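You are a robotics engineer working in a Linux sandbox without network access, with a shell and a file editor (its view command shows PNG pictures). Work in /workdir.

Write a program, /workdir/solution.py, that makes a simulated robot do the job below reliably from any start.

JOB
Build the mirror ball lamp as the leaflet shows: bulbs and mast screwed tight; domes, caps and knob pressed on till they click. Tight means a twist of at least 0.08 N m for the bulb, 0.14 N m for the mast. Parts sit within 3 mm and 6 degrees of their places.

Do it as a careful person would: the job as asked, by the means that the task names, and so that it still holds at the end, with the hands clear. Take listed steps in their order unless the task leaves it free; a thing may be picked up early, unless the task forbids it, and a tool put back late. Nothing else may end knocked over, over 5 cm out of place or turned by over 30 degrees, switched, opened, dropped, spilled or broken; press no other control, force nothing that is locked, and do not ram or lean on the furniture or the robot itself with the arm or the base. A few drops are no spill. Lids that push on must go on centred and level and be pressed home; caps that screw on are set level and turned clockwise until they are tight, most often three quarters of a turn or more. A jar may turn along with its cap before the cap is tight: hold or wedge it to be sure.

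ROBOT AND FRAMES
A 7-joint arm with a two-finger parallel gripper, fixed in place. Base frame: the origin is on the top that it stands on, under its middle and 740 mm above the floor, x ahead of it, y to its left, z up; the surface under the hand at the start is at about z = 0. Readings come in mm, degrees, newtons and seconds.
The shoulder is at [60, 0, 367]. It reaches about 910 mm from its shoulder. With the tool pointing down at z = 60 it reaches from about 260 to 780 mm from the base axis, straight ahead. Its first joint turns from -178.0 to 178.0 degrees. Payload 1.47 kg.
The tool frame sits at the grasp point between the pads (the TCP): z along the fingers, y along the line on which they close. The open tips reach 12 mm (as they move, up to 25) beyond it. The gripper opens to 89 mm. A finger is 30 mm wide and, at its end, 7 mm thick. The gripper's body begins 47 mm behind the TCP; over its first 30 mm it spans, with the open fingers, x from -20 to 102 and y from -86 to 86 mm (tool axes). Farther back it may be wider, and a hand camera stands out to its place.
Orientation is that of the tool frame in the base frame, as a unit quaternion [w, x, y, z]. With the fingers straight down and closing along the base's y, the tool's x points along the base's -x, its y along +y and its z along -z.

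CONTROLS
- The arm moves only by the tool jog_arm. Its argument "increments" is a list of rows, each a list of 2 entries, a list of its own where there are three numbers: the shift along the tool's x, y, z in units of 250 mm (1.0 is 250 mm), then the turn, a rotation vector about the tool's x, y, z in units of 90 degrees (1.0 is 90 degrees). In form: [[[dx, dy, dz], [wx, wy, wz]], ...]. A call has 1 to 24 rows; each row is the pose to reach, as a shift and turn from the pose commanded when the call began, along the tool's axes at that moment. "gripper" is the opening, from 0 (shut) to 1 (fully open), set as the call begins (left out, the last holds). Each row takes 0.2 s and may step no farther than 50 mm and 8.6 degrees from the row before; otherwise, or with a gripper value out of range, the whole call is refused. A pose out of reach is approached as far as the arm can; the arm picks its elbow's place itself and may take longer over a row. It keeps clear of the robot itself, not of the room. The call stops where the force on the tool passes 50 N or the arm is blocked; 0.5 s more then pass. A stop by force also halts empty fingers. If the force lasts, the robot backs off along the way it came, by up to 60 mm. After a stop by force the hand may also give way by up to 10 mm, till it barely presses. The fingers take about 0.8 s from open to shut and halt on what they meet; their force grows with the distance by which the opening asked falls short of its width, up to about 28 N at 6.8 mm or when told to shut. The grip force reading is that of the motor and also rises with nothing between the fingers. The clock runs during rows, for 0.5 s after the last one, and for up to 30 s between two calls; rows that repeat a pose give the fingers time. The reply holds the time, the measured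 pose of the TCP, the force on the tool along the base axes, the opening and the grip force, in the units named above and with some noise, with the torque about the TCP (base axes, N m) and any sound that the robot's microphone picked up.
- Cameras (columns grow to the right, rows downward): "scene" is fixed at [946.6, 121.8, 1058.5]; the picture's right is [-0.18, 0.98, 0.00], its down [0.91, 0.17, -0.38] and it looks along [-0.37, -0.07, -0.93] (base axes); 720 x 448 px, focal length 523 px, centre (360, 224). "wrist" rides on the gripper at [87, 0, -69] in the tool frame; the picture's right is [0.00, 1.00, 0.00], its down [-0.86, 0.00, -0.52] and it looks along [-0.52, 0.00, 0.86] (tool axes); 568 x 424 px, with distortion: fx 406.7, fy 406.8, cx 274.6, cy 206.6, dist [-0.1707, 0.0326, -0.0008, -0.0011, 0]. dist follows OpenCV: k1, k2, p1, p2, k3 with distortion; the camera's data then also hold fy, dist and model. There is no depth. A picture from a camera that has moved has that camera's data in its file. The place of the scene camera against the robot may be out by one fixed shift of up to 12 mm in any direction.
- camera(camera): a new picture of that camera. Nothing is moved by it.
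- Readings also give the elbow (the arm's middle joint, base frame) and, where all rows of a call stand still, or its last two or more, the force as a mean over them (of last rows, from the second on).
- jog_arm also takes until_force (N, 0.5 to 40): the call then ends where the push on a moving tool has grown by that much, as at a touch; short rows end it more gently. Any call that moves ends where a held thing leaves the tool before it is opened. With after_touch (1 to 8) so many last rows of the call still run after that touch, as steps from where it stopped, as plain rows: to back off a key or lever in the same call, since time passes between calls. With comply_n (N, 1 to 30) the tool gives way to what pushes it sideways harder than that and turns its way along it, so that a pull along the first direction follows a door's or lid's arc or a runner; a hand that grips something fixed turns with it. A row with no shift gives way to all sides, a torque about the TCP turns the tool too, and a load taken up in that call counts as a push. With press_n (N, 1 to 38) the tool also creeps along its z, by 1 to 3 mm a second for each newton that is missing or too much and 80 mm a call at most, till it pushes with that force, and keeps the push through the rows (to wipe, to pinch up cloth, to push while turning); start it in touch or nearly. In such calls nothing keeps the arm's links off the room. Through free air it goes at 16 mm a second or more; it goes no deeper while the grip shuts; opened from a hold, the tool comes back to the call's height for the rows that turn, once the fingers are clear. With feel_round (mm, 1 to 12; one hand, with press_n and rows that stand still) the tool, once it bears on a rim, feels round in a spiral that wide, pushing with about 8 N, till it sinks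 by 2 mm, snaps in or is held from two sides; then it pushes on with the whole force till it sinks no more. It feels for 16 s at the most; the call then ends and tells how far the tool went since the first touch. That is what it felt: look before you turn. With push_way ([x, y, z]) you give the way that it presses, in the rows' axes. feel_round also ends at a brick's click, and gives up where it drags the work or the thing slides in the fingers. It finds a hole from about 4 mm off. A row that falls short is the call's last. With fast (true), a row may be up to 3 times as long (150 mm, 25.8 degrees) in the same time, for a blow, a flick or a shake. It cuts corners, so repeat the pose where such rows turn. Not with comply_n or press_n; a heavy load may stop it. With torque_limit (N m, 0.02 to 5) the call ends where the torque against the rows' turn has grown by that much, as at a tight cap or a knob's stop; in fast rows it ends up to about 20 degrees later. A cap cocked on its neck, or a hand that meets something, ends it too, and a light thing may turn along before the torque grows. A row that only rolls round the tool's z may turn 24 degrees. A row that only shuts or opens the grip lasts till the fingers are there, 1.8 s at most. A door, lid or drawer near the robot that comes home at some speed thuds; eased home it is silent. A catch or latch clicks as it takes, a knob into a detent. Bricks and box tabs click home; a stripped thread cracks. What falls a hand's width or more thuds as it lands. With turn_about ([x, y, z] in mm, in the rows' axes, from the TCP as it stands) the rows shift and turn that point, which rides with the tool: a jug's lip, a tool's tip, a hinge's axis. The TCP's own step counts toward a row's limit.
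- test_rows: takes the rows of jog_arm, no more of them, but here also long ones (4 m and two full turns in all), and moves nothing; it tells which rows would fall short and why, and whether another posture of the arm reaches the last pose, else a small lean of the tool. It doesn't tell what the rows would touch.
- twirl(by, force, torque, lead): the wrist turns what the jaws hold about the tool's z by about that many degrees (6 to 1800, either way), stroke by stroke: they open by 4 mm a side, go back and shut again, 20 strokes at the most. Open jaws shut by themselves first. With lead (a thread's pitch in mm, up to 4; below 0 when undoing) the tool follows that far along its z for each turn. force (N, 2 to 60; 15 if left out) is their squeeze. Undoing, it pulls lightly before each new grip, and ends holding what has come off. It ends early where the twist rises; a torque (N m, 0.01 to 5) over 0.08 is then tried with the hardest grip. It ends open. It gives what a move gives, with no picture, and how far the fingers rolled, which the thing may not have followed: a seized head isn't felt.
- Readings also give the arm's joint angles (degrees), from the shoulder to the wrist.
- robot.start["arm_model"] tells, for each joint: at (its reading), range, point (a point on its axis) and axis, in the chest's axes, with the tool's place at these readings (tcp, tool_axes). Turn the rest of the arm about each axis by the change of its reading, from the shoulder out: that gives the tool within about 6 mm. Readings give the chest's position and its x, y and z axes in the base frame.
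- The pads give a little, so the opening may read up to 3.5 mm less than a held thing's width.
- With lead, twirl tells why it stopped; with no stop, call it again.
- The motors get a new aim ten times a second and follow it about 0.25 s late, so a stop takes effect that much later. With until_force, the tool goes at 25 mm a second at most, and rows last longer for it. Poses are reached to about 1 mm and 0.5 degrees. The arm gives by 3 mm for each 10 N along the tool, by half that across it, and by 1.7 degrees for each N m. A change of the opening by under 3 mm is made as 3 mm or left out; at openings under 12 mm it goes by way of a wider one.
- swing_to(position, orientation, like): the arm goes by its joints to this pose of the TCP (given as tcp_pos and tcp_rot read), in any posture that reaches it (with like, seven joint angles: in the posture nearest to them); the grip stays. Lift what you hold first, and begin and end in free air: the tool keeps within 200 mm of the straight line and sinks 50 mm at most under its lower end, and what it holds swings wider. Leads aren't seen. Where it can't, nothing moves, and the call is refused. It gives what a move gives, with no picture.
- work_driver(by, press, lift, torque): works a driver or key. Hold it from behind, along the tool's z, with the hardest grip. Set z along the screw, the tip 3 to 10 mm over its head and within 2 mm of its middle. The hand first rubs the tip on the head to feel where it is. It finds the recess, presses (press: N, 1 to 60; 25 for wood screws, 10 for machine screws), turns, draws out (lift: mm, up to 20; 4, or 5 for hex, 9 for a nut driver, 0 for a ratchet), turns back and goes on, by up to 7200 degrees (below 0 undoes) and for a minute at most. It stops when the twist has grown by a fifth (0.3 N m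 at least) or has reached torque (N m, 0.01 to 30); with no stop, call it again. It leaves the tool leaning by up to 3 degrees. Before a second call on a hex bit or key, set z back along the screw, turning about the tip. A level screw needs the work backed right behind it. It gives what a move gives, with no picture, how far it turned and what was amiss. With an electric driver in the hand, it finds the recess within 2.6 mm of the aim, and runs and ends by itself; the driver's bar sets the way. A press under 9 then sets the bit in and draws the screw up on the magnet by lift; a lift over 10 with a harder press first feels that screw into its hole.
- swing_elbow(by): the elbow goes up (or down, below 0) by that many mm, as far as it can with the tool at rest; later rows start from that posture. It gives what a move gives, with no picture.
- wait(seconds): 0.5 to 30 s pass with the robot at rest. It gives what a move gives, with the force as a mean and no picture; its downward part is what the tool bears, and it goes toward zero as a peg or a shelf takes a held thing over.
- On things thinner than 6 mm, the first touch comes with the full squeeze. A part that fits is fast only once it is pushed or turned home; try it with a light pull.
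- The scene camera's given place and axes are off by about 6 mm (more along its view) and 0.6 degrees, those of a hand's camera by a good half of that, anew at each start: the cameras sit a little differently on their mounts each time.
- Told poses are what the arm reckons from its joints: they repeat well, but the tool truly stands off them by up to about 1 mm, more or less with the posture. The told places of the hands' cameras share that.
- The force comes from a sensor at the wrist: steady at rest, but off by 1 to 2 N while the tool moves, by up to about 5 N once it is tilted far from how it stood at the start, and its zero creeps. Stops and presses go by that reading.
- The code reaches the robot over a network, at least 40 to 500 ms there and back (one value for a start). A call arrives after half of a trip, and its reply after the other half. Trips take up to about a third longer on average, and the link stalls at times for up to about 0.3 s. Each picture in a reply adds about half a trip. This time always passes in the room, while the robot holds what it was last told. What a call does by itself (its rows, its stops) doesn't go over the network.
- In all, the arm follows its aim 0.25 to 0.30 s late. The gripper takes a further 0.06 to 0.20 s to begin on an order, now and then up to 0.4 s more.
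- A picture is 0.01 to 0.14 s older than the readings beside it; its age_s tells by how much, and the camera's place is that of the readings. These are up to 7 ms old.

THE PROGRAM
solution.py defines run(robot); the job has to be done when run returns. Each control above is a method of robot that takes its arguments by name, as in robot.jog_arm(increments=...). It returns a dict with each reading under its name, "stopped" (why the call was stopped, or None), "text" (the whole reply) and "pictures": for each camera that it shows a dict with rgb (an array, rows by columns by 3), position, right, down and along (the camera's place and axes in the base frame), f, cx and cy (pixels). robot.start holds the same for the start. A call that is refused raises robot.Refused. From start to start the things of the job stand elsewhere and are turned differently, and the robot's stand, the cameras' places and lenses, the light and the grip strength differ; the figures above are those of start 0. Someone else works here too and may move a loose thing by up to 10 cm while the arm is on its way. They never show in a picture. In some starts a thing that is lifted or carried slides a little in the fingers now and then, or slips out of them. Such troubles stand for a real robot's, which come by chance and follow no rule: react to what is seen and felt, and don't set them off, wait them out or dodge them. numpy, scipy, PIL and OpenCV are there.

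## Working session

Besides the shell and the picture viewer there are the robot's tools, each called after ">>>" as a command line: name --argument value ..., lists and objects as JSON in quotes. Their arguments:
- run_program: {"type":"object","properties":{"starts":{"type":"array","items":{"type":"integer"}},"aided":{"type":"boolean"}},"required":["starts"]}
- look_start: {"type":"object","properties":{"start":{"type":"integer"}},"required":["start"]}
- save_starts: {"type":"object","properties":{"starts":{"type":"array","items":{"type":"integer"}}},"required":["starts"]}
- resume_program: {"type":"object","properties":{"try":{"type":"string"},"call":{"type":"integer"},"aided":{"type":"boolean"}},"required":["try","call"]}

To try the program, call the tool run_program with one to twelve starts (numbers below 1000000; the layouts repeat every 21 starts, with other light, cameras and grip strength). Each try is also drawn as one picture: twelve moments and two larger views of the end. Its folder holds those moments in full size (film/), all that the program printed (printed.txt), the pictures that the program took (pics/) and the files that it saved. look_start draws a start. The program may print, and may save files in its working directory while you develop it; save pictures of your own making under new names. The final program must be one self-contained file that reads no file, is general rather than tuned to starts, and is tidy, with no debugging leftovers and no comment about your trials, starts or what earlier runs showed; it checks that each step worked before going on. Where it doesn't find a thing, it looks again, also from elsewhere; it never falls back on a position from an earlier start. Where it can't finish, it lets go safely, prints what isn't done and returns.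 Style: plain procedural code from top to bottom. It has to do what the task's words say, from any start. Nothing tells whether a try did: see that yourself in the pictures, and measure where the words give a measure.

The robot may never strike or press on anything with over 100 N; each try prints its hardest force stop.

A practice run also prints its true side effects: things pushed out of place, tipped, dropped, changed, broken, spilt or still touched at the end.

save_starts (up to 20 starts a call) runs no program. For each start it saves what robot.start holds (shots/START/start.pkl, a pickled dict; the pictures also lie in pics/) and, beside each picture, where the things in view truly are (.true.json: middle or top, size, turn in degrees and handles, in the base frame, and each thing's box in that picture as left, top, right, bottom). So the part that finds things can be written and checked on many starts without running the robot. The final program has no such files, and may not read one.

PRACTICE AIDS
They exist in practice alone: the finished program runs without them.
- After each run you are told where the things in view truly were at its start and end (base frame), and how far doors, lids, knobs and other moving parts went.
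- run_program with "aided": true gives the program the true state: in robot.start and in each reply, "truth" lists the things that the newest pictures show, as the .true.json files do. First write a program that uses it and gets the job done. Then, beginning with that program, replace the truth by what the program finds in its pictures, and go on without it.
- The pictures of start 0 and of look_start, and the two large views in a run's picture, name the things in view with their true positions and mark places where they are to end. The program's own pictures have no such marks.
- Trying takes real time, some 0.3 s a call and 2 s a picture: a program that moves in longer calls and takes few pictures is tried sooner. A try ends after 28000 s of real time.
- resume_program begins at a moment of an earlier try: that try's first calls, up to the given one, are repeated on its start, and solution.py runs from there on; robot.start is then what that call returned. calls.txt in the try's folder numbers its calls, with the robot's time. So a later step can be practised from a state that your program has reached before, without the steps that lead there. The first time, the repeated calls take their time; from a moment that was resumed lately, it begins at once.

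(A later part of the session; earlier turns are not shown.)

View /workdir/tmp/o.png

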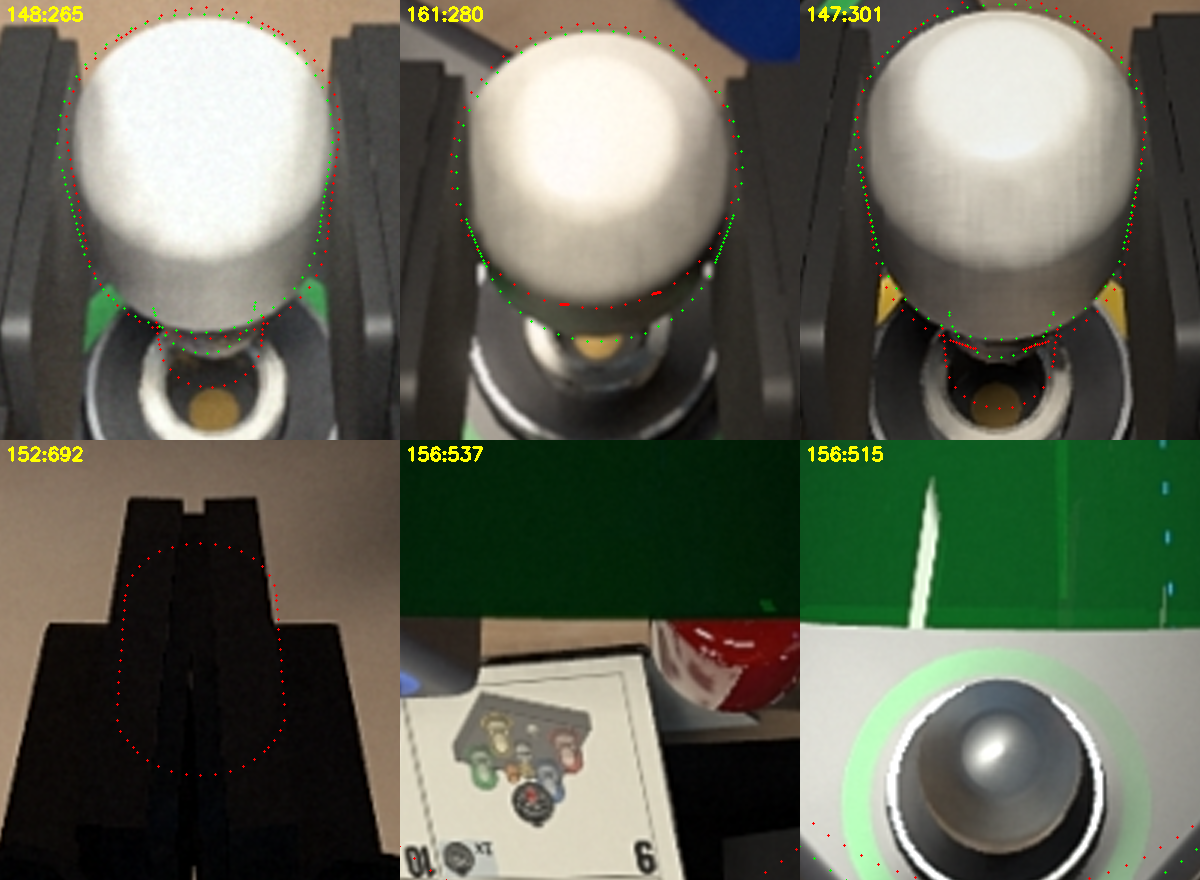

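```bash
cd /workdir; ls; wc -l src/*; cat src/i_handling.py
```

```text
bak
big.py
big_data.py
build.sh
drops.py
ed.py
empty.py
exp.py
exp0.py
fake.py
felt.py
final.py
lib0.py
meas.py
meas2.py
mont.py
off.py
ov.py
pics
rep.py
runs
seg.py
shots
smoke.py
smoke2.py
sol.py
sol_old.py
solution.py
src
start0
stress.py
stress1.py
t_arm.py
t_ball.py
t_big.py
t_big2.py
t_big3.py
t_big4.py
t_big5.py
t_det.py
t_dome.py
t_ends.py
t_ends2.py
t_fuse.py
t_hand.py
t_map.py
t_map2.py
t_maps.py
t_mem.py
t_moves.py
t_outline.py
t_plan.py
t_post.py
t_pre.py
t_rake.py
t_rake2.py
t_rec.py
t_rect.py
t_refit.py
t_rel.py
t_route.py
t_self.py
t_shape.py
t_sv.py
t_sw.py
tmp
vw.py
vw2.py
    88 src/a_head.py
   111 src/b_parts.py
   122 src/c_arm.py
   108 src/c_room.py
   364 src/d_pictures.py
   277 src/e_finding.py
   185 src/f_motion.py
   323 src/g_looking.py
   241 src/h_planning.py
   232 src/i_handling.py
   144 src/ib_raking.py
   284 src/j_building.py
    62 src/z_dbg.py
  2541 total
# ---------------------------------------------------------------- taking, holding and setting down

def refit_rack(view, fuse):
    """Fits the rack anew to this picture. Tells whether it is seen about where it was, with the fuse in it."""
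    rack = state["rack"]["pose"]
    hidden = mask_before(view, rack[:3, 3], [fuse])
    rack = fit_pose([view], "rack", rack, [3, 3, 0.7, 0.1, 0.1, 1], pose(rack[:3, 3]), 7, [hidden])
    dbg('rack', (rack - state["rack"]["pose"])[:3, 3], np.array(likeness(view, "rack", rack, hidden)))  # DBG
    if likeness(view, "rack", rack, hidden)[0] < 0.4:
        return False
    state["rack"]["pose"] = rack
    place_fuse()
    fitted = fit_pose([view], "fuse", fuse["pose"], [0.7, 0.7, 0.7, 2, 2, 0.01], None, 4, [hidden])
    dbg('fuse', (fitted - fuse["pose"])[:3, 3], np.array(likeness(view, "fuse", fitted, hidden)))  # DBG
    fuse["racked"] = likeness(view, "fuse", fitted, hidden)[0] > 0.15
    return fuse["racked"]


def refit(views, thing, either_way=False):
    """Fits a part that lies loose anew to these pictures. Tells whether it is seen about where it was."""
    kind = thing["kind"]
    frame, score = fit_loose(views, thing, thing["pose"], either_way)
    dbg('refit', kind, middle_of(kind, frame) - middle_of(kind, thing["pose"]), 'turn', angle_between(frame[:3, 2], thing["pose"][:3, 2]), 'score', score, 'of', thing["match"], 'err', dbg_error(kind, frame))  # DBG
    usual = thing["match"]
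    if "faint" in PARTS[kind]:
        usual = PARTS[kind]["faint"] if len(views) == 1 else 0.55
    elif kind == "fuse" and abs(frame[2, 2]) > 0.9:  # Its sides hardly show.
        usual = 0.4
    if score < (0.77 - 0.12 * thing["doubts"]) * usual:
        return False
    thing["pose"] = frame
    return True


def inspect(robot, thing):
    """Looks down on a loose part from two sides, which shows best whether it is there and which end is which."""
    DBG['tag'] = 'ends ' + thing['kind']  # DBG
    if not refit(look_closely(robot, middle_of(thing["kind"], thing["pose"])), thing, True):
        thing["doubts"] = min(thing["doubts"] + 1, 3)
        lose(thing)
        raise Trouble(f"the {thing['kind']} is not where it was")
    thing["ends_known"] = True


def refit_held(view):
    """Measures how the held part sits between the fingers. Gives how far its foot is from where it was thought."""
    kind, before = state["held"]["kind"], view["tool"] @ state["in_hand"]
    pivot = pose(grip_point(kind, before), view["tool"][:3, :3])
    wide = radius_of(kind) > state["width"] / 2 + 4
    hidden = cover(view, place_balls(view["tool"][None], hand_balls(state["width"]))[0]) & wide
    down = -UP @ view["tool"][:3, :3] * [1, 0, 1]
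    frame = fit_pose([view], kind, before, [2, 0.5, 2, 0.5, 0.7, 0.5], pivot, 8, [hidden])
    fits = [(likeness(view, kind, frame, hidden)[0] + 0.12, frame)]
    for slide, swung in ((0, 0), (5, 0), (10, 0), (2, -10), (2, 10), (2, -25), (2, 25)):
        guess = nudged(pivot, np.r_[slide * down, 0, swung, 0])
        frame = fit_pose([view], kind, guess @ inverse(pivot) @ before, [3, 0.5, 3, 0.7, 4, 0.7], guess, 12, [hidden])
        fits.append((likeness(view, kind, frame, hidden)[0] - abs(swung) / 400, frame))
    edges, frame = max(fits, key=lambda fit: fit[0])
    sight, moved = unit(pivot[:3, 3] - view["pose"][:3, 3]), grip_point(kind, frame) - pivot[:3, 3]
    frame = shifted(frame, -sight * (moved @ sight) * ramp(np.linalg.norm(np.cross(moved, sight)), 4, 1.5))
    dbg('held', kind, 'foot', (frame - before)[:3, 3], 'turn', angle_between(frame[:3, 2], before[:3, 2]), np.array([f[0] for f in fits]), 'err', dbg_error(kind, frame))  # DBG
    if edges < 0.4:
        raise Trouble(f"the {kind} does not sit between the fingers as it should")
    state["in_hand"] = inverse(view["tool"]) @ frame
    return np.linalg.norm((frame - before)[:3, 3])


def seated_match(view, kind, seat):
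    """How well the picture shows such a part at this seat on the lamp."""
    frame = state["lamp"]["pose"] @ seat
    hidden = mask_before(view, middle_of(kind, frame), [seated(kind, seat[:2, 3])])
    if kind == "fuse":
        kind, frame = "fuse top", shifted(frame, UP * (length_of("fuse") - length_of("fuse top")))
    fitted = fit_pose([view], kind, frame, [0.7, 0.7, 0.7, 1, 1, 0.01], None, 4, [hidden])
    edges, colour, share = likeness(view, kind, fitted, hidden)
    dbg('seated', kind, (fitted - frame)[:3, 3], np.array([edges, colour, share]), 'err', dbg_error(kind, frame))  # DBG
    return edges * ramp(colour, 0, 0.3) * ramp(share, 0.15, 0.35) * (np.linalg.norm((fitted - frame)[:3, 3]) < 3)


def seen_seated(robot, kind, seat):
    """Whether such a part is at this seat on the lamp, seen from here or else from two other sides."""
    DBG['tag'] = 'after ' + kind  # DBG
    views = [take_view(robot)]
    while True:
        if refit_lamp(views[-1]) is False:
            find_lamp(robot)
        if seated_match(views[-1], kind, seat) > (0.3 if kind == "fuse" else 0.45):
            return True
        if len(views) == 3:
            return False
        views.append(look_at(robot, middle_of(kind, state["lamp"]["pose"] @ seat), 220, (20, 35), views))


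def check_seated(robot, thing):
    if not seen_seated(robot, thing["kind"], thing["seat"]):
        lose(thing)
        raise Trouble(f"the {thing['kind']} is not seen in its place")


def draw_back(robot):
    jog(robot, shifted(state["tool"], -BACK * state["tool"][:3, 2]), step=15)


def reach_in(robot, target):
    """Brings the open fingers round a part, gently."""
    settle(robot, shifted(target, -30 * target[:3, 2]), 0.5)
    if jog(robot, target, step=5, until_force=6)["stopped"] and np.linalg.norm((state["tool"] - target)[:3, 3]) > 2:
        raise Trouble("the fingers met something on their way to the part")


def approach(robot, thing, behind):
    """Takes the hand to this posture behind a part, and makes sure that the part is still there."""
    travel(robot, behind)
    before, tool = thing["pose"], state["tool"]
    DBG['tag'] = 'pre ' + thing['kind']  # DBG
    if thing["seat"] is not None:
        check_seated(robot, thing)
    elif thing["racked"]:
        if not refit_rack(take_view(robot), thing):
            find_rack(robot)
            raise Trouble("the fuse is not where it was")
    elif not refit([take_view(robot)], thing):
        inspect(robot, thing)
    kind = thing["kind"]
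    moved = np.linalg.norm(grip_point(kind, thing["pose"]) - grip_point(kind, before))
    if moved > 7 or angle_between(thing["pose"][:3, 2], before[:3, 2]) > (15 if kind == "bulb" else 30):
        raise Trouble(f"the {kind} lies otherwise than it seemed")
    if np.abs(state["tool"] - tool).max() > 1:
        travel(robot, behind)


def grasp(robot, plan):
    """Shuts the fingers on a part as planned. Gives the force and torque that were read just before."""
    thing, kind = plan["thing"], plan["thing"]["kind"]
    set_opening(robot, plan["opening"])
    approach(robot, thing, plan["behind"])
    target = thing["pose"] @ plan["grasp"]
    try:
        reach_in(robot, target)
        unloaded = rest(robot)
        if plan["width"] < THIN and abs(thing["pose"][2, 2]) < 0.5:
            jog(robot, shifted(target, -UP * 5), step=1, until_force=3)
            ease(robot, unloaded[0], 1)
            dbg('touched', (state["tool"] - target)[:3, 3], state["force"] - unloaded[0])  # DBG
        set_opening(robot, 0)
        dbg('grip', kind, state["width"], 'expected', plan["width"], 'F', state["force"])  # DBG
        if abs(state["width"] - plan["width"]) > max(3.6, 0.07 * plan["width"]):
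            set_opening(robot, plan["opening"])
            raise Trouble(f"the fingers did not close on the {kind}")
    except Trouble:
        draw_back(robot)
        state["shunned"].append(plan["behind"])
        if thing["seat"] is None and not thing["racked"]:
            lose(thing)
        raise
    state.update(held=thing, in_hand=inverse(state["tool"]) @ target @ inverse(plan["grip"]))
    state["in_hand"][1, 3] = inverse(plan["grip"])[1, 3]
    return unloaded


def take(robot, plan):
    """Takes a loose part as planned and lifts it."""
    grasp(robot, plan)
    plan["thing"]["racked"] = False
    move(robot, shifted(state["tool"], plan["lift"]), step=15)


def aim(place):
    """The tool's pose that stands the held part at this place, with the least turn from how the tool is now."""
    part = state["tool"] @ state["in_hand"]
    return pose(place[:3, 3], swing_onto(part[:3, 2], place[:3, 2]) @ part[:3, :3]) @ inverse(state["in_hand"])


def rate_carry(places, lift):
    return rate_places(state["held"], inverse(state["in_hand"]), state["width"], shifted(places, UP * 2), lift)


def carry(robot, places, lift):
    """Carries the held part to this lift above the easiest of these places, and gives that place."""
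    joints, costs = rate_carry(places, lift)
    costs += np.abs(joints[:, 1] - state["joints"]).max(axis=1) / 400
    dbg('carry', costs.min())  # DBG
    if not np.isfinite(costs.min()):
        raise Trouble(f"there is no way to set the {state['held']['kind']} down")
    travel(robot, joints[costs.argmin(), 1])
    return places[costs.argmin()]


def let_go(robot):
    """Opens the fingers and draws back."""
    state["held"] = None
    set_opening(robot, max(state["width"] + 11, 16))
    draw_back(robot)


def put_down(robot, places):
    """Sets the held part down on the table at one of these places."""
    place = carry(robot, places, LIFT)
    DBG['tag'] = 'put ' + state['held']['kind']  # DBG
    try:
        refit_held(take_view(robot))
    except Trouble as trouble:
        print(trouble)
    unloaded = rest(robot)[0]
    thing = state["held"]
    if jog(robot, aim(shifted(place, UP * 25)), step=5, until_force=6)["stopped"]:
        ease(robot, unloaded, 1)
    for _ in range(3):
        height = thing["pose"][2, 3]
        jog(robot, aim(shifted(place, -UP * 8)), step=2, until_force=5)
        ease(robot, unloaded, 1)
        if not place[2, 3] + 5 < thing["pose"][2, 3] < height - 1:
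            break
    dbg('put', thing['kind'], (thing["pose"] - place)[:3, 3], state["force"] - unloaded)  # DBG
    let_go(robot)
    thing["pose"] = shifted(place, (thing["pose"] - place)[:3, 3] * [1, 1, 0])


def put_aside(robot):
    """Frees the hand: the part goes to a free spot on the table, standing or lying as suits the grip.

    If neither does, it is let go from fingers that point straight down, as low over the table as can be.
    """
    thing = state["held"]
    rises = resting_rises(thing["kind"], True)[:1 if thing["kind"] in ("bulb", "mast") else 2]
    places = np.vstack([places_on_table(thing, rise) for rise in rises])
    if not np.isfinite(rate_carry(places, LIFT)[1].min()):
        height = loaded_hand()[:, 2:].sum(axis=1).max() + 1
        places = spun([pose(spot + UP * height, turn([0, 1, 0], 180)) for spot in free_spots(thing)]) @ state["in_hand"]
    put_down(robot, places)
```

```bash
cd /workdir; cat src/f_motion.py src/j_building.py
```

```text
# ---------------------------------------------------------------- moving

FULL_OPENING = 89.0
JOINT_WEIGHTS = np.array([1, 1, 0.7, 0.8, 0.5, 0.5, 0.25])  # How much each joint's turn moves the hand.


def lose(thing):
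    """Notes that the thing is no longer where it was, and where to look for it first."""
    thing.update(near=middle_of(thing["kind"], thing["pose"]), pose=None, seat=None, racked=False)


def note(reply):
    """Keeps the readings of a reply. They also tell when a held part is gone."""
    w, x, y, z = reply["tcp_rot"]
    state.update(tool=pose(reply["tcp_pos"], Rotation.from_quat([x, y, z, w]).as_matrix()),
                 joints=np.array(reply["joint angles"], float), width=min(reply["width"], FULL_OPENING),
                 force=np.array(reply["ft_force"], float), torque=np.array(reply["ft_torque"], float))
    dbg_reply(reply)  # DBG
    thing = state["held"]
    if thing:
        thing["pose"] = state["tool"] @ state["in_hand"]
        if state["width"] < 1.2 or "left the tool" in str(reply["stopped"]):
            state["held"] = None
            lose(thing)
            raise Trouble(f"the {thing['kind']} slipped out of the fingers")
    return reply


def rows_to(target, step):
    """Rows for jog_arm that lead straight to this pose."""
    move = inverse(state["tool"]) @ target
    shift, twist = move[:3, 3], turn_vector(move[:3, :3])
    count = int(max(np.linalg.norm(shift) / step, np.linalg.norm(twist) / 8)) + 1
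    shares = np.arange(1, count + 1) / count
    return [[(share * shift / 250).tolist(), (share * twist / 90).tolist()] for share in shares]


def jog(robot, target, step=30.0, hold=0, **options):
    """A straight move of the tool. hold: so many more rows stand still at the end."""
    state["swung"] = False
    for _ in range(8):
        rows = rows_to(target, step)
        reply = note(robot.jog_arm(increments=(rows + rows[-1:] * hold)[:24], **options))
        if len(rows) <= 24 or reply["stopped"]:
            break
    return reply


def move(robot, target, step=30.0, **options):
    """A straight move that is not meant to meet anything."""
    stopped = jog(robot, target, step, **options)["stopped"]
    if stopped:
        raise Trouble(f"a move was stopped: {stopped}")


def set_opening(robot, width):
    return note(robot.jog_arm(increments=[[[0, 0, 0], [0, 0, 0]]], gripper=float(np.clip(width / FULL_OPENING, 0, 1))))


def settle(robot, target, within=0.3):
    """Moves warily to the pose, and again as long as the tool reads off it sideways."""
    for _ in range(4):
        move(robot, target, step=5, until_force=8)
        if np.linalg.norm((state["tool"] - target)[:2, 3]) < within:
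            break


def rest(robot):
    """The force and the torque that the sensor reads while the tool stands still."""
    note(robot.wait(seconds=0.5))
    return state["force"], state["torque"]


def ease(robot, unloaded, push=0.0):
    """Gives way to the forces on the tool till it only pushes down by so much (below 0: pulls up)."""
    for _ in range(6):
        excess = state["force"] - unloaded - UP * push
        if np.abs(excess).max() < 1.8:
            break
        jog(robot, shifted(state["tool"], np.clip(excess * [0.13, 0.13, 0.3], -5, 5)), hold=1)


def swing(robot, joints, halvings=3):
    """Goes by the joints to this posture. A way that the robot refuses is halved.

    Only out of a posture that no swing has led to, a short piece is gone straight instead.
    """
    target = tool_poses(joints[None])[0]
    x, y, z, w = Rotation.from_matrix(target[:3, :3]).as_quat().tolist()
    try:
        reply = robot.swing_to(position=target[:3, 3].tolist(), orientation=[w, x, y, z], like=joints.tolist())
        if reply["stopped"]:  # A sudden stop leaves the arm swaying.
            dbg_reply(reply)  # DBG
            reply = dict(robot.wait(seconds=1.5), stopped=reply["stopped"])
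        state["swung"] = True
        note(reply)
    except robot.Refused as refusal:
        dbg('swing refused', halvings, state["joints"], joints, refusal)  # DBG
        if halvings:
            swing(robot, (state["joints"] + joints) / 2, halvings - 1)
            return swing(robot, joints, halvings - 1)
        if state["swung"]:
            raise Trouble(f"the arm can't swing there: {refusal}") from refusal
        reply = jog(robot, target)
    if reply["stopped"]:
        raise Trouble(f"the arm was stopped on its way: {reply['stopped']}")


def leg_is_free(start, end, gaps, caution):
    """Whether the arm passes clear of everything as it goes by the joints from one posture to another.

    The room that is asked for grows from what the two ends have, by caution mm for each degree of the way.
    """
    sweep = np.abs(end - start) @ JOINT_WEIGHTS
    shares = np.linspace(0, 1, int(sweep / 3) + 4)
    first, last = np.minimum(gaps, 8 + 17 * caution) - 3
    needed = np.minimum(45, np.minimum(first + caution * sweep * shares, last + caution * sweep * (1 - shares)))
    return (posture_clearance(start + shares[:, None] * (end - start)) >= needed).all()


def route(start, end, caution, scatter=0):
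    """Postures that lead clear of everything to the end posture, over higher ones where need be; else None.

    scatter: so many more postures round each end, picked at random, may serve as well.
    """
    ends = np.array([start, end])
    if leg_is_free(start, end, posture_clearance(ends), caution):
        return [end]
    tools = tool_poses(ends)
    lifted = [shifted(tools, UP * height - tools[:, :3, 2] * back)
              for height, back in ((50, 0), (120, 0), (220, 0), (340, 0), (0, 70), (70, 70))]
    nodes, reached = solve_joints(np.vstack(lifted), np.tile(ends, (len(lifted), 1)), settle=0)
    hubs = [(q[0], -5, 0, 110, 0, 75, q[6]) for q in ends] + [(q[0], -10, 0, 85, 0, 70, q[6]) for q in ends]
    raised = [q - (0, shoulder, 0, elbow, 0, 0, 0) for q in ends
              for shoulder, elbow in ((15, 0), (35, 0), (0, 25), (20, 25), (40, 45))]
    raised += [ends.mean(axis=0) - (0, shoulder, 0, 0, 0, 0, 0) for shoulder in (6, 12, 20)]
    raised += list(np.random.default_rng(len(state["shunned"])).normal(np.repeat(ends, scatter, axis=0), 14))
    nodes = np.vstack([nodes[reached], hubs, np.clip(raised, *state["joint_range"].T + [[5], [-5]])])
    nodes = np.vstack([ends, nodes[posture_clearance(nodes) > 20]])
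    gaps, spots = posture_clearance(nodes), tool_poses(nodes)[:, :3, 3]
    costs = 40 + np.abs(nodes[:, None] - nodes) @ JOINT_WEIGHTS + np.linalg.norm(spots[:, None] - spots, axis=2) / 2
    checked = set()
    while True:
        distances, before = dijkstra(costs, indices=0, return_predecessors=True)
        if not np.isfinite(distances[1]):
            return None
        way = [1]
        while way[0]:
            way.insert(0, before[way[0]])
        legs = [leg for leg in zip(way, way[1:]) if leg not in checked]
        if not legs:
            return list(nodes[way[1:]])
        for i, j in legs:
            checked.add((i, j))
            if not leg_is_free(nodes[i], nodes[j], gaps[[i, j]], caution):
                costs[i, j] = np.inf


def follow(robot, joints):
    """Goes by the joints to this posture, in pieces so short that the tool stays near a straight line."""
    start = state["joints"]
    tools = tool_poses(start + np.linspace(0, 1, 9)[:, None] * (joints - start))[:, :3, 3]
    bulge = np.linalg.norm(tools - np.linspace(tools[0], tools[-1], 9), axis=1).max()
    sink = min(tools[0, 2], tools[-1, 2]) - tools[:, 2].min()
    pieces = int(np.sqrt(max(bulge / 130, sink / 30))) + 1
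    for share in np.arange(1, pieces + 1) / pieces:
        swing(robot, start + share * (joints - start))


def travel(robot, joints):
    """Takes the arm through free air to this posture."""
    start = state["joints"]
    way = route(start, joints, 1.0) or route(start, joints, 0.25) or route(start, joints, 0.25, 80)
    try:
        if not way:
            raise Trouble("there is no free way for the arm")
        for goal in way:
            follow(robot, goal)
        if np.abs(state["tool"] - tool_poses(joints[None])[0])[:3, 3].max() > 15:
            raise Trouble("the arm did not get there")
    except Trouble:
        state["shunned"].append(joints)
        raise


# ---------------------------------------------------------------- setting parts on the lamp

SCREWED = ("bulb", "mast")
# Twists on the mast in N m: the one aimed at, and what will do if the fingers slip first. Both are well over tight.
MAST_TWIST, LEAST_MAST_TWIST = 0.26, 0.21


def fetch(robot, kind, spot):
    """Takes a part of this kind in a grip that serves to set it on the lamp."""
    for moves in range(5):
        if all(thing["pose"] is None for thing in loose(kind)):
            find_part(robot, loose(kind)[0])
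        things = [thing for thing in loose(kind) if thing["pose"] is not None]
        things = [thing for thing in things if strayed(thing)] or things
        reachable = [thing for thing in things if distance_out(thing) < OUT_OF_REACH]
        for thing in reachable:
            if not thing["ends_known"]:
                inspect(robot, thing)
        plan = cheapest(plan_grasp(thing, *places_on_lamp(kind, spot))
                        for thing in reachable if not toppled_ball(thing))
        dbg('=====', kind, plan_text(plan), distance_out(things[0]))  # DBG
        easy = EASY + 6 * moves
        if plan["cost"] < easy or not rearrange(robot, reachable, plan["cost"] - 2, easy):
            if plan is not NO_PLAN:
                return take(robot, plan)
            if distance_out(things[0]) > WITHIN_REACH and kind != "mast" and loose("mast"):
                rake_in(robot, things[0])
            elif not clear_round(robot, things[0]):
                break
    lose(things[0])
    raise Trouble(f"there is no way to take the {kind}")


def foot_height():
    return apply(inverse(state["lamp"]["pose"]), state["held"]["pose"][:3, 3])[2]


def press(robot, force, **options):
    """Pushes straight down with this force."""
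    way = (-UP @ state["tool"][:3, :3]).tolist()
    return note(robot.jog_arm(increments=[[[0, 0, 0], [0, 0, 0]]] * 8, press_n=force, push_way=way, **options))


def holds_fast(robot, unloaded):
    """Tries the held part with a light pull. Tells whether the lamp holds it."""
    ease(robot, unloaded, 1)
    height = foot_height()
    for _ in range(10):
        if foot_height() > height + 3 or (state["force"] - unloaded)[2] < -3:
            break
        jog(robot, shifted(state["tool"], UP * 0.8), hold=1)
    fast = (state["force"] - unloaded)[2] < -3
    dbg('pull', foot_height() - height, state["force"] - unloaded, 'fast', fast)  # DBG
    ease(robot, unloaded)
    return fast


def lower(robot, unloaded):
    """Lowers the held part onto its place, feeling for the way where it meets a rim. Tells whether it went on.

    A bulb is in its socket as soon as it is low enough, unless it was dragged aside and so tilted in the fingers.
    """
    bulb, start = state["held"]["kind"] == "bulb", state["tool"]
    meets, low, end = PARTS[state["held"]["kind"]]["way"]
    bottom, enough, felt = low - 6 * (low < end + 10), low + min(meets - low, 12) / 2, False
    for _ in range(8):
        height = foot_height()
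        stopped = jog(robot, shifted(state["tool"], UP * (bottom - height)), step=2 if meets < low + 30 else 4,
                      until_force=6)["stopped"]
        ease(robot, unloaded, 2 * bool(stopped))
        dbg('down', foot(), state["force"] - unloaded)  # DBG
        if not stopped or foot_height() < (enough if bulb else low + 2):
            break
        if foot_height() > height - 1:
            if felt:
                break
            if foot_height() < low + 7 and holds_fast(robot, unloaded):
                return True
            felt = press(robot, 8, feel_round=4)
            ease(robot, unloaded, 2)
            dbg('felt', foot(), state["force"] - unloaded)  # DBG
    return foot_height() < enough and not (bulb and np.linalg.norm((state["tool"] - start)[:2, 3]) > 3)


def click(robot, unloaded):
    """Presses the held part on, harder and harder, till a light pull shows that it is fast."""
    for force in (15, 24, 33):
        press(robot, force)
        dbg('press', force, foot(), state["force"] - unloaded)  # DBG
        if holds_fast(robot, unloaded):
            return True
    return False


def leave_on_lamp(robot, spot, height):
    """Lets the held part go, and notes it as sitting at this height."""
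    thing = state["held"]
    let_go(robot)
    thing["seat"] = pose([*spot, height])
    set_lamp(state["lamp"]["pose"])


def hover(robot, spot):
    """Brings the held part close over its place, with the lamp and the part's seat in the fingers freshly measured."""
    kind, looked = state["held"]["kind"], False
    for _ in range(5):
        carry(robot, *places_on_lamp(kind, spot))
        DBG['tag'] = 'hover ' + kind  # DBG
        view = take_view(robot)
        seen = refit_lamp(view)
        if seen is False or seen is None and not looked:
            find_lamp(robot)
            looked = True
        elif refit_held(view) < 6:
            return settle(robot, aim(state["lamp"]["pose"] @ pose([*spot, PARTS[kind]["way"][0] + 7])))
    raise Trouble(f"the {kind} can't be brought over its place")


def set_on(robot, spot):
    """Carries the held part to the lamp, sets it on its place and lets it go.

    A bulb gets one try in each grip, since a miss tilts it between the fingers.
    """
    kind = state["held"]["kind"]
    meets, low, end = PARTS[kind]["way"]
    for _ in range(1 if kind == "bulb" else 3):
        hover(robot, spot)
        unloaded = rest(robot)[0]
        if lower(robot, unloaded) and (not PARTS[kind].get("clicks") or click(robot, unloaded)):
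            break
        lifted = shifted(state["tool"], UP * (meets + 30 - foot_height()))
        stuck = jog(robot, lifted, step=2 if meets < low + 30 else 4, until_force=6)["stopped"]
        if stuck and holds_fast(robot, unloaded):
            break
    else:
        raise Trouble(f"the {kind} does not go on")
    leave_on_lamp(robot, spot, low if kind in SCREWED else end)


def press_again(robot, thing):
    """Takes a part that sits on its place and presses it till it is fast."""
    plan = plan_grasp(thing, spun(thing["pose"]), LIFT)
    if plan is NO_PLAN:
        raise Trouble(f"there is no way to press the {thing['kind']} on")
    fast = click(robot, grasp(robot, plan)[0])
    leave_on_lamp(robot, thing["seat"][:2, 3], thing["seat"][2, 3])
    if not fast:
        raise Trouble(f"the {thing['kind']} does not click")


def twirl_from_above(robot, thing, height, **options):
    """Takes a loosely set part from above, with the finger tips at this height of it, and screws it in."""
    width = 2 * radius_of(thing["kind"], height + 3)
    grasps = spun(pose([0, 0, height + tip_depth(width)], turn([0, 1, 0], 180)))
    joints, costs = rate(thing["pose"] @ grasps, width, width + 14, obstacles([thing]), UP * 40)
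    if not np.isfinite(costs.min()):
        raise Trouble(f"there is no way to turn the {thing['kind']}")
    best = (costs + np.abs(joints[:, 2] - state["joints"]).max(axis=1) / 400).argmin()
    set_opening(robot, width + 14)
    approach(robot, thing, joints[best, 2])
    try:
        reach_in(robot, thing["pose"] @ grasps[best])
        top = state["tool"][2, 3]  # DBG
        reply = note(robot.twirl(**options))
        dbg('twirled', top - state["tool"][2, 3])  # DBG
    finally:
        draw_back(robot)
    thing["seat"][2, 3] = PARTS[thing["kind"]]["way"][2]
    set_lamp(state["lamp"]["pose"])
    return reply


def screw_bulb(robot, bulb):
    reply = twirl_from_above(robot, bulb, 28.5, by=1800, force=15, torque=0.2, lead=3)
    if "torque asked for" not in str(reply["stopped"]):
        raise Trouble("the bulb did not become tight")


def tighten_nut(robot, mast):
    """One stroke on the mast's nut, in small steps that feel the twist. Tells whether it became tight."""
    plan = plan_grasp(mast, spun(mast["pose"]), LIFT, MAST_NUT)
    dbg('nut', plan_text(plan))  # DBG
    if plan is NO_PLAN:
        raise Trouble("there is no way to take the mast's nut")
    force, torque = grasp(robot, plan)
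    twists, axis = [0.0] * 3, mast["pose"][:3, 3]
    for _ in range(14):
        ahead = pose(axis, turn(UP, -8)) @ pose(-axis) @ state["tool"]
        gap = clearance(place_balls(ahead[None], hand_balls(plan["width"] + 11)), obstacles())[0]
        if twists[-1] > MAST_TWIST or gap < 2:
            break
        row = [[0, 0, 0], (-UP @ state["tool"][:3, :3] * 3 / 90).tolist()]
        note(robot.jog_arm(increments=[row] * 3, turn_about=apply(inverse(state["tool"]), axis).tolist()))
        lever = (state["tool"][:3, 3] - axis) / 1000
        twists.append((state["torque"] - torque + np.cross(lever, state["force"] - force))[2])
        dbg('twist', twists[-1], state["force"] - force)  # DBG
    leave_on_lamp(robot, STUD, mast["seat"][2, 3])
    return twists[-1] > MAST_TWIST or np.convolve(twists, np.ones(4) / 4).max() > LEAST_MAST_TWIST


def screw_mast(robot, mast):
    """Runs the mast down by its rod, then tightens it by its nut."""
    twirl_from_above(robot, mast, 135, by=1440, force=15, lead=1)
    if not any(tighten_nut(robot, mast) for _ in range(3)):
        raise Trouble("the mast did not become tight")


def fell_home(robot, thing, spot):
    """Whether a part that was lost near its place is seen to sit on it."""
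    kind = thing["kind"]
    if np.linalg.norm((thing["near"] - apply(state["lamp"]["pose"], [*spot, 0]))[:2]) < 40 and not seated(kind, spot):
        for height in PARTS[kind]["way"][2:0:-1][:1 + (kind in SCREWED)]:
            if seen_seated(robot, kind, pose([*spot, height])):
                thing["seat"] = pose([*spot, height])
                set_lamp(state["lamp"]["pose"])
                return True
    return False


def do_step(robot, kind, spot):
    """One step of the leaflet. After a trouble it frees the hand, looks again and goes on from where things are."""
    state["shunned"] = []
    dbg_checkpoint(f'before {state.get("done", 0)} {kind}')  # DBG
    for attempt in range(20):
        try:
            if thing := state["held"]:
                put_aside(robot)
                lose(thing)
            for thing in loose():
                lost = thing["pose"] is None and thing["near"] is not None
                if lost and not (thing["kind"] == kind and fell_home(robot, thing, spot)):
                    find_part(robot, thing)
            if not seated(kind, spot):
                for thing in loose():
                    if kind == "mast" and thing["kind"] != "mast" and attempt < 10:
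                        bring_near(robot, thing)
                fetch(robot, kind, spot)
                set_on(robot, spot)
            elif PARTS[kind].get("clicks"):
                press_again(robot, seated(kind, spot))
            if kind in SCREWED:
                (screw_bulb if kind == "bulb" else screw_mast)(robot, seated(kind, spot))
            check_seated(robot, seated(kind, spot))
            return True
        except (Trouble, robot.Refused) as trouble:
            print(f"{kind}: {trouble}")
            dbg('TROUBLE', trouble)  # DBG
            dbg_checkpoint('trouble')  # DBG
    return False


def stand_clear(robot):
    """Sets down what is still in the hand, straight below if there is no other way, and takes the hand away."""
    try:
        if state["held"]:
            put_aside(robot)
    except (Trouble, robot.Refused) as trouble:
        print(trouble)
    try:
        if state["held"]:
            jog(robot, shifted(state["tool"], -UP * state["tool"][2, 3]), step=5, until_force=5)
            let_go(robot)
        if state["lamp"]["pose"] is not None:
            look_at(robot, apply(state["lamp"]["pose"], UP * 100), 400)
    except (Trouble, robot.Refused) as trouble:
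        print(trouble)


def run(robot):
    robot = Counting(robot)  # DBG
    begin(robot) if not dbg_restore(robot) else note(robot.start)  # DBG:    begin(robot)
    done = state.get("done", 0)  # DBG:    done = 0
    try:
        explore(robot) if 'CKPT' not in globals() else None  # DBG:        explore(robot)
        while done < len(STEPS) and do_step(robot, *STEPS[done]):
            done += 1
            state["done"] = done  # DBG
    except (Trouble, robot.Refused) as trouble:
        print(trouble)
    dbg_checkpoint('end')  # DBG
    stand_clear(robot)
    print("Not done: " + ", ".join(kind for kind, _ in STEPS[done:]) if STEPS[done:] else "The lamp is built.")
```

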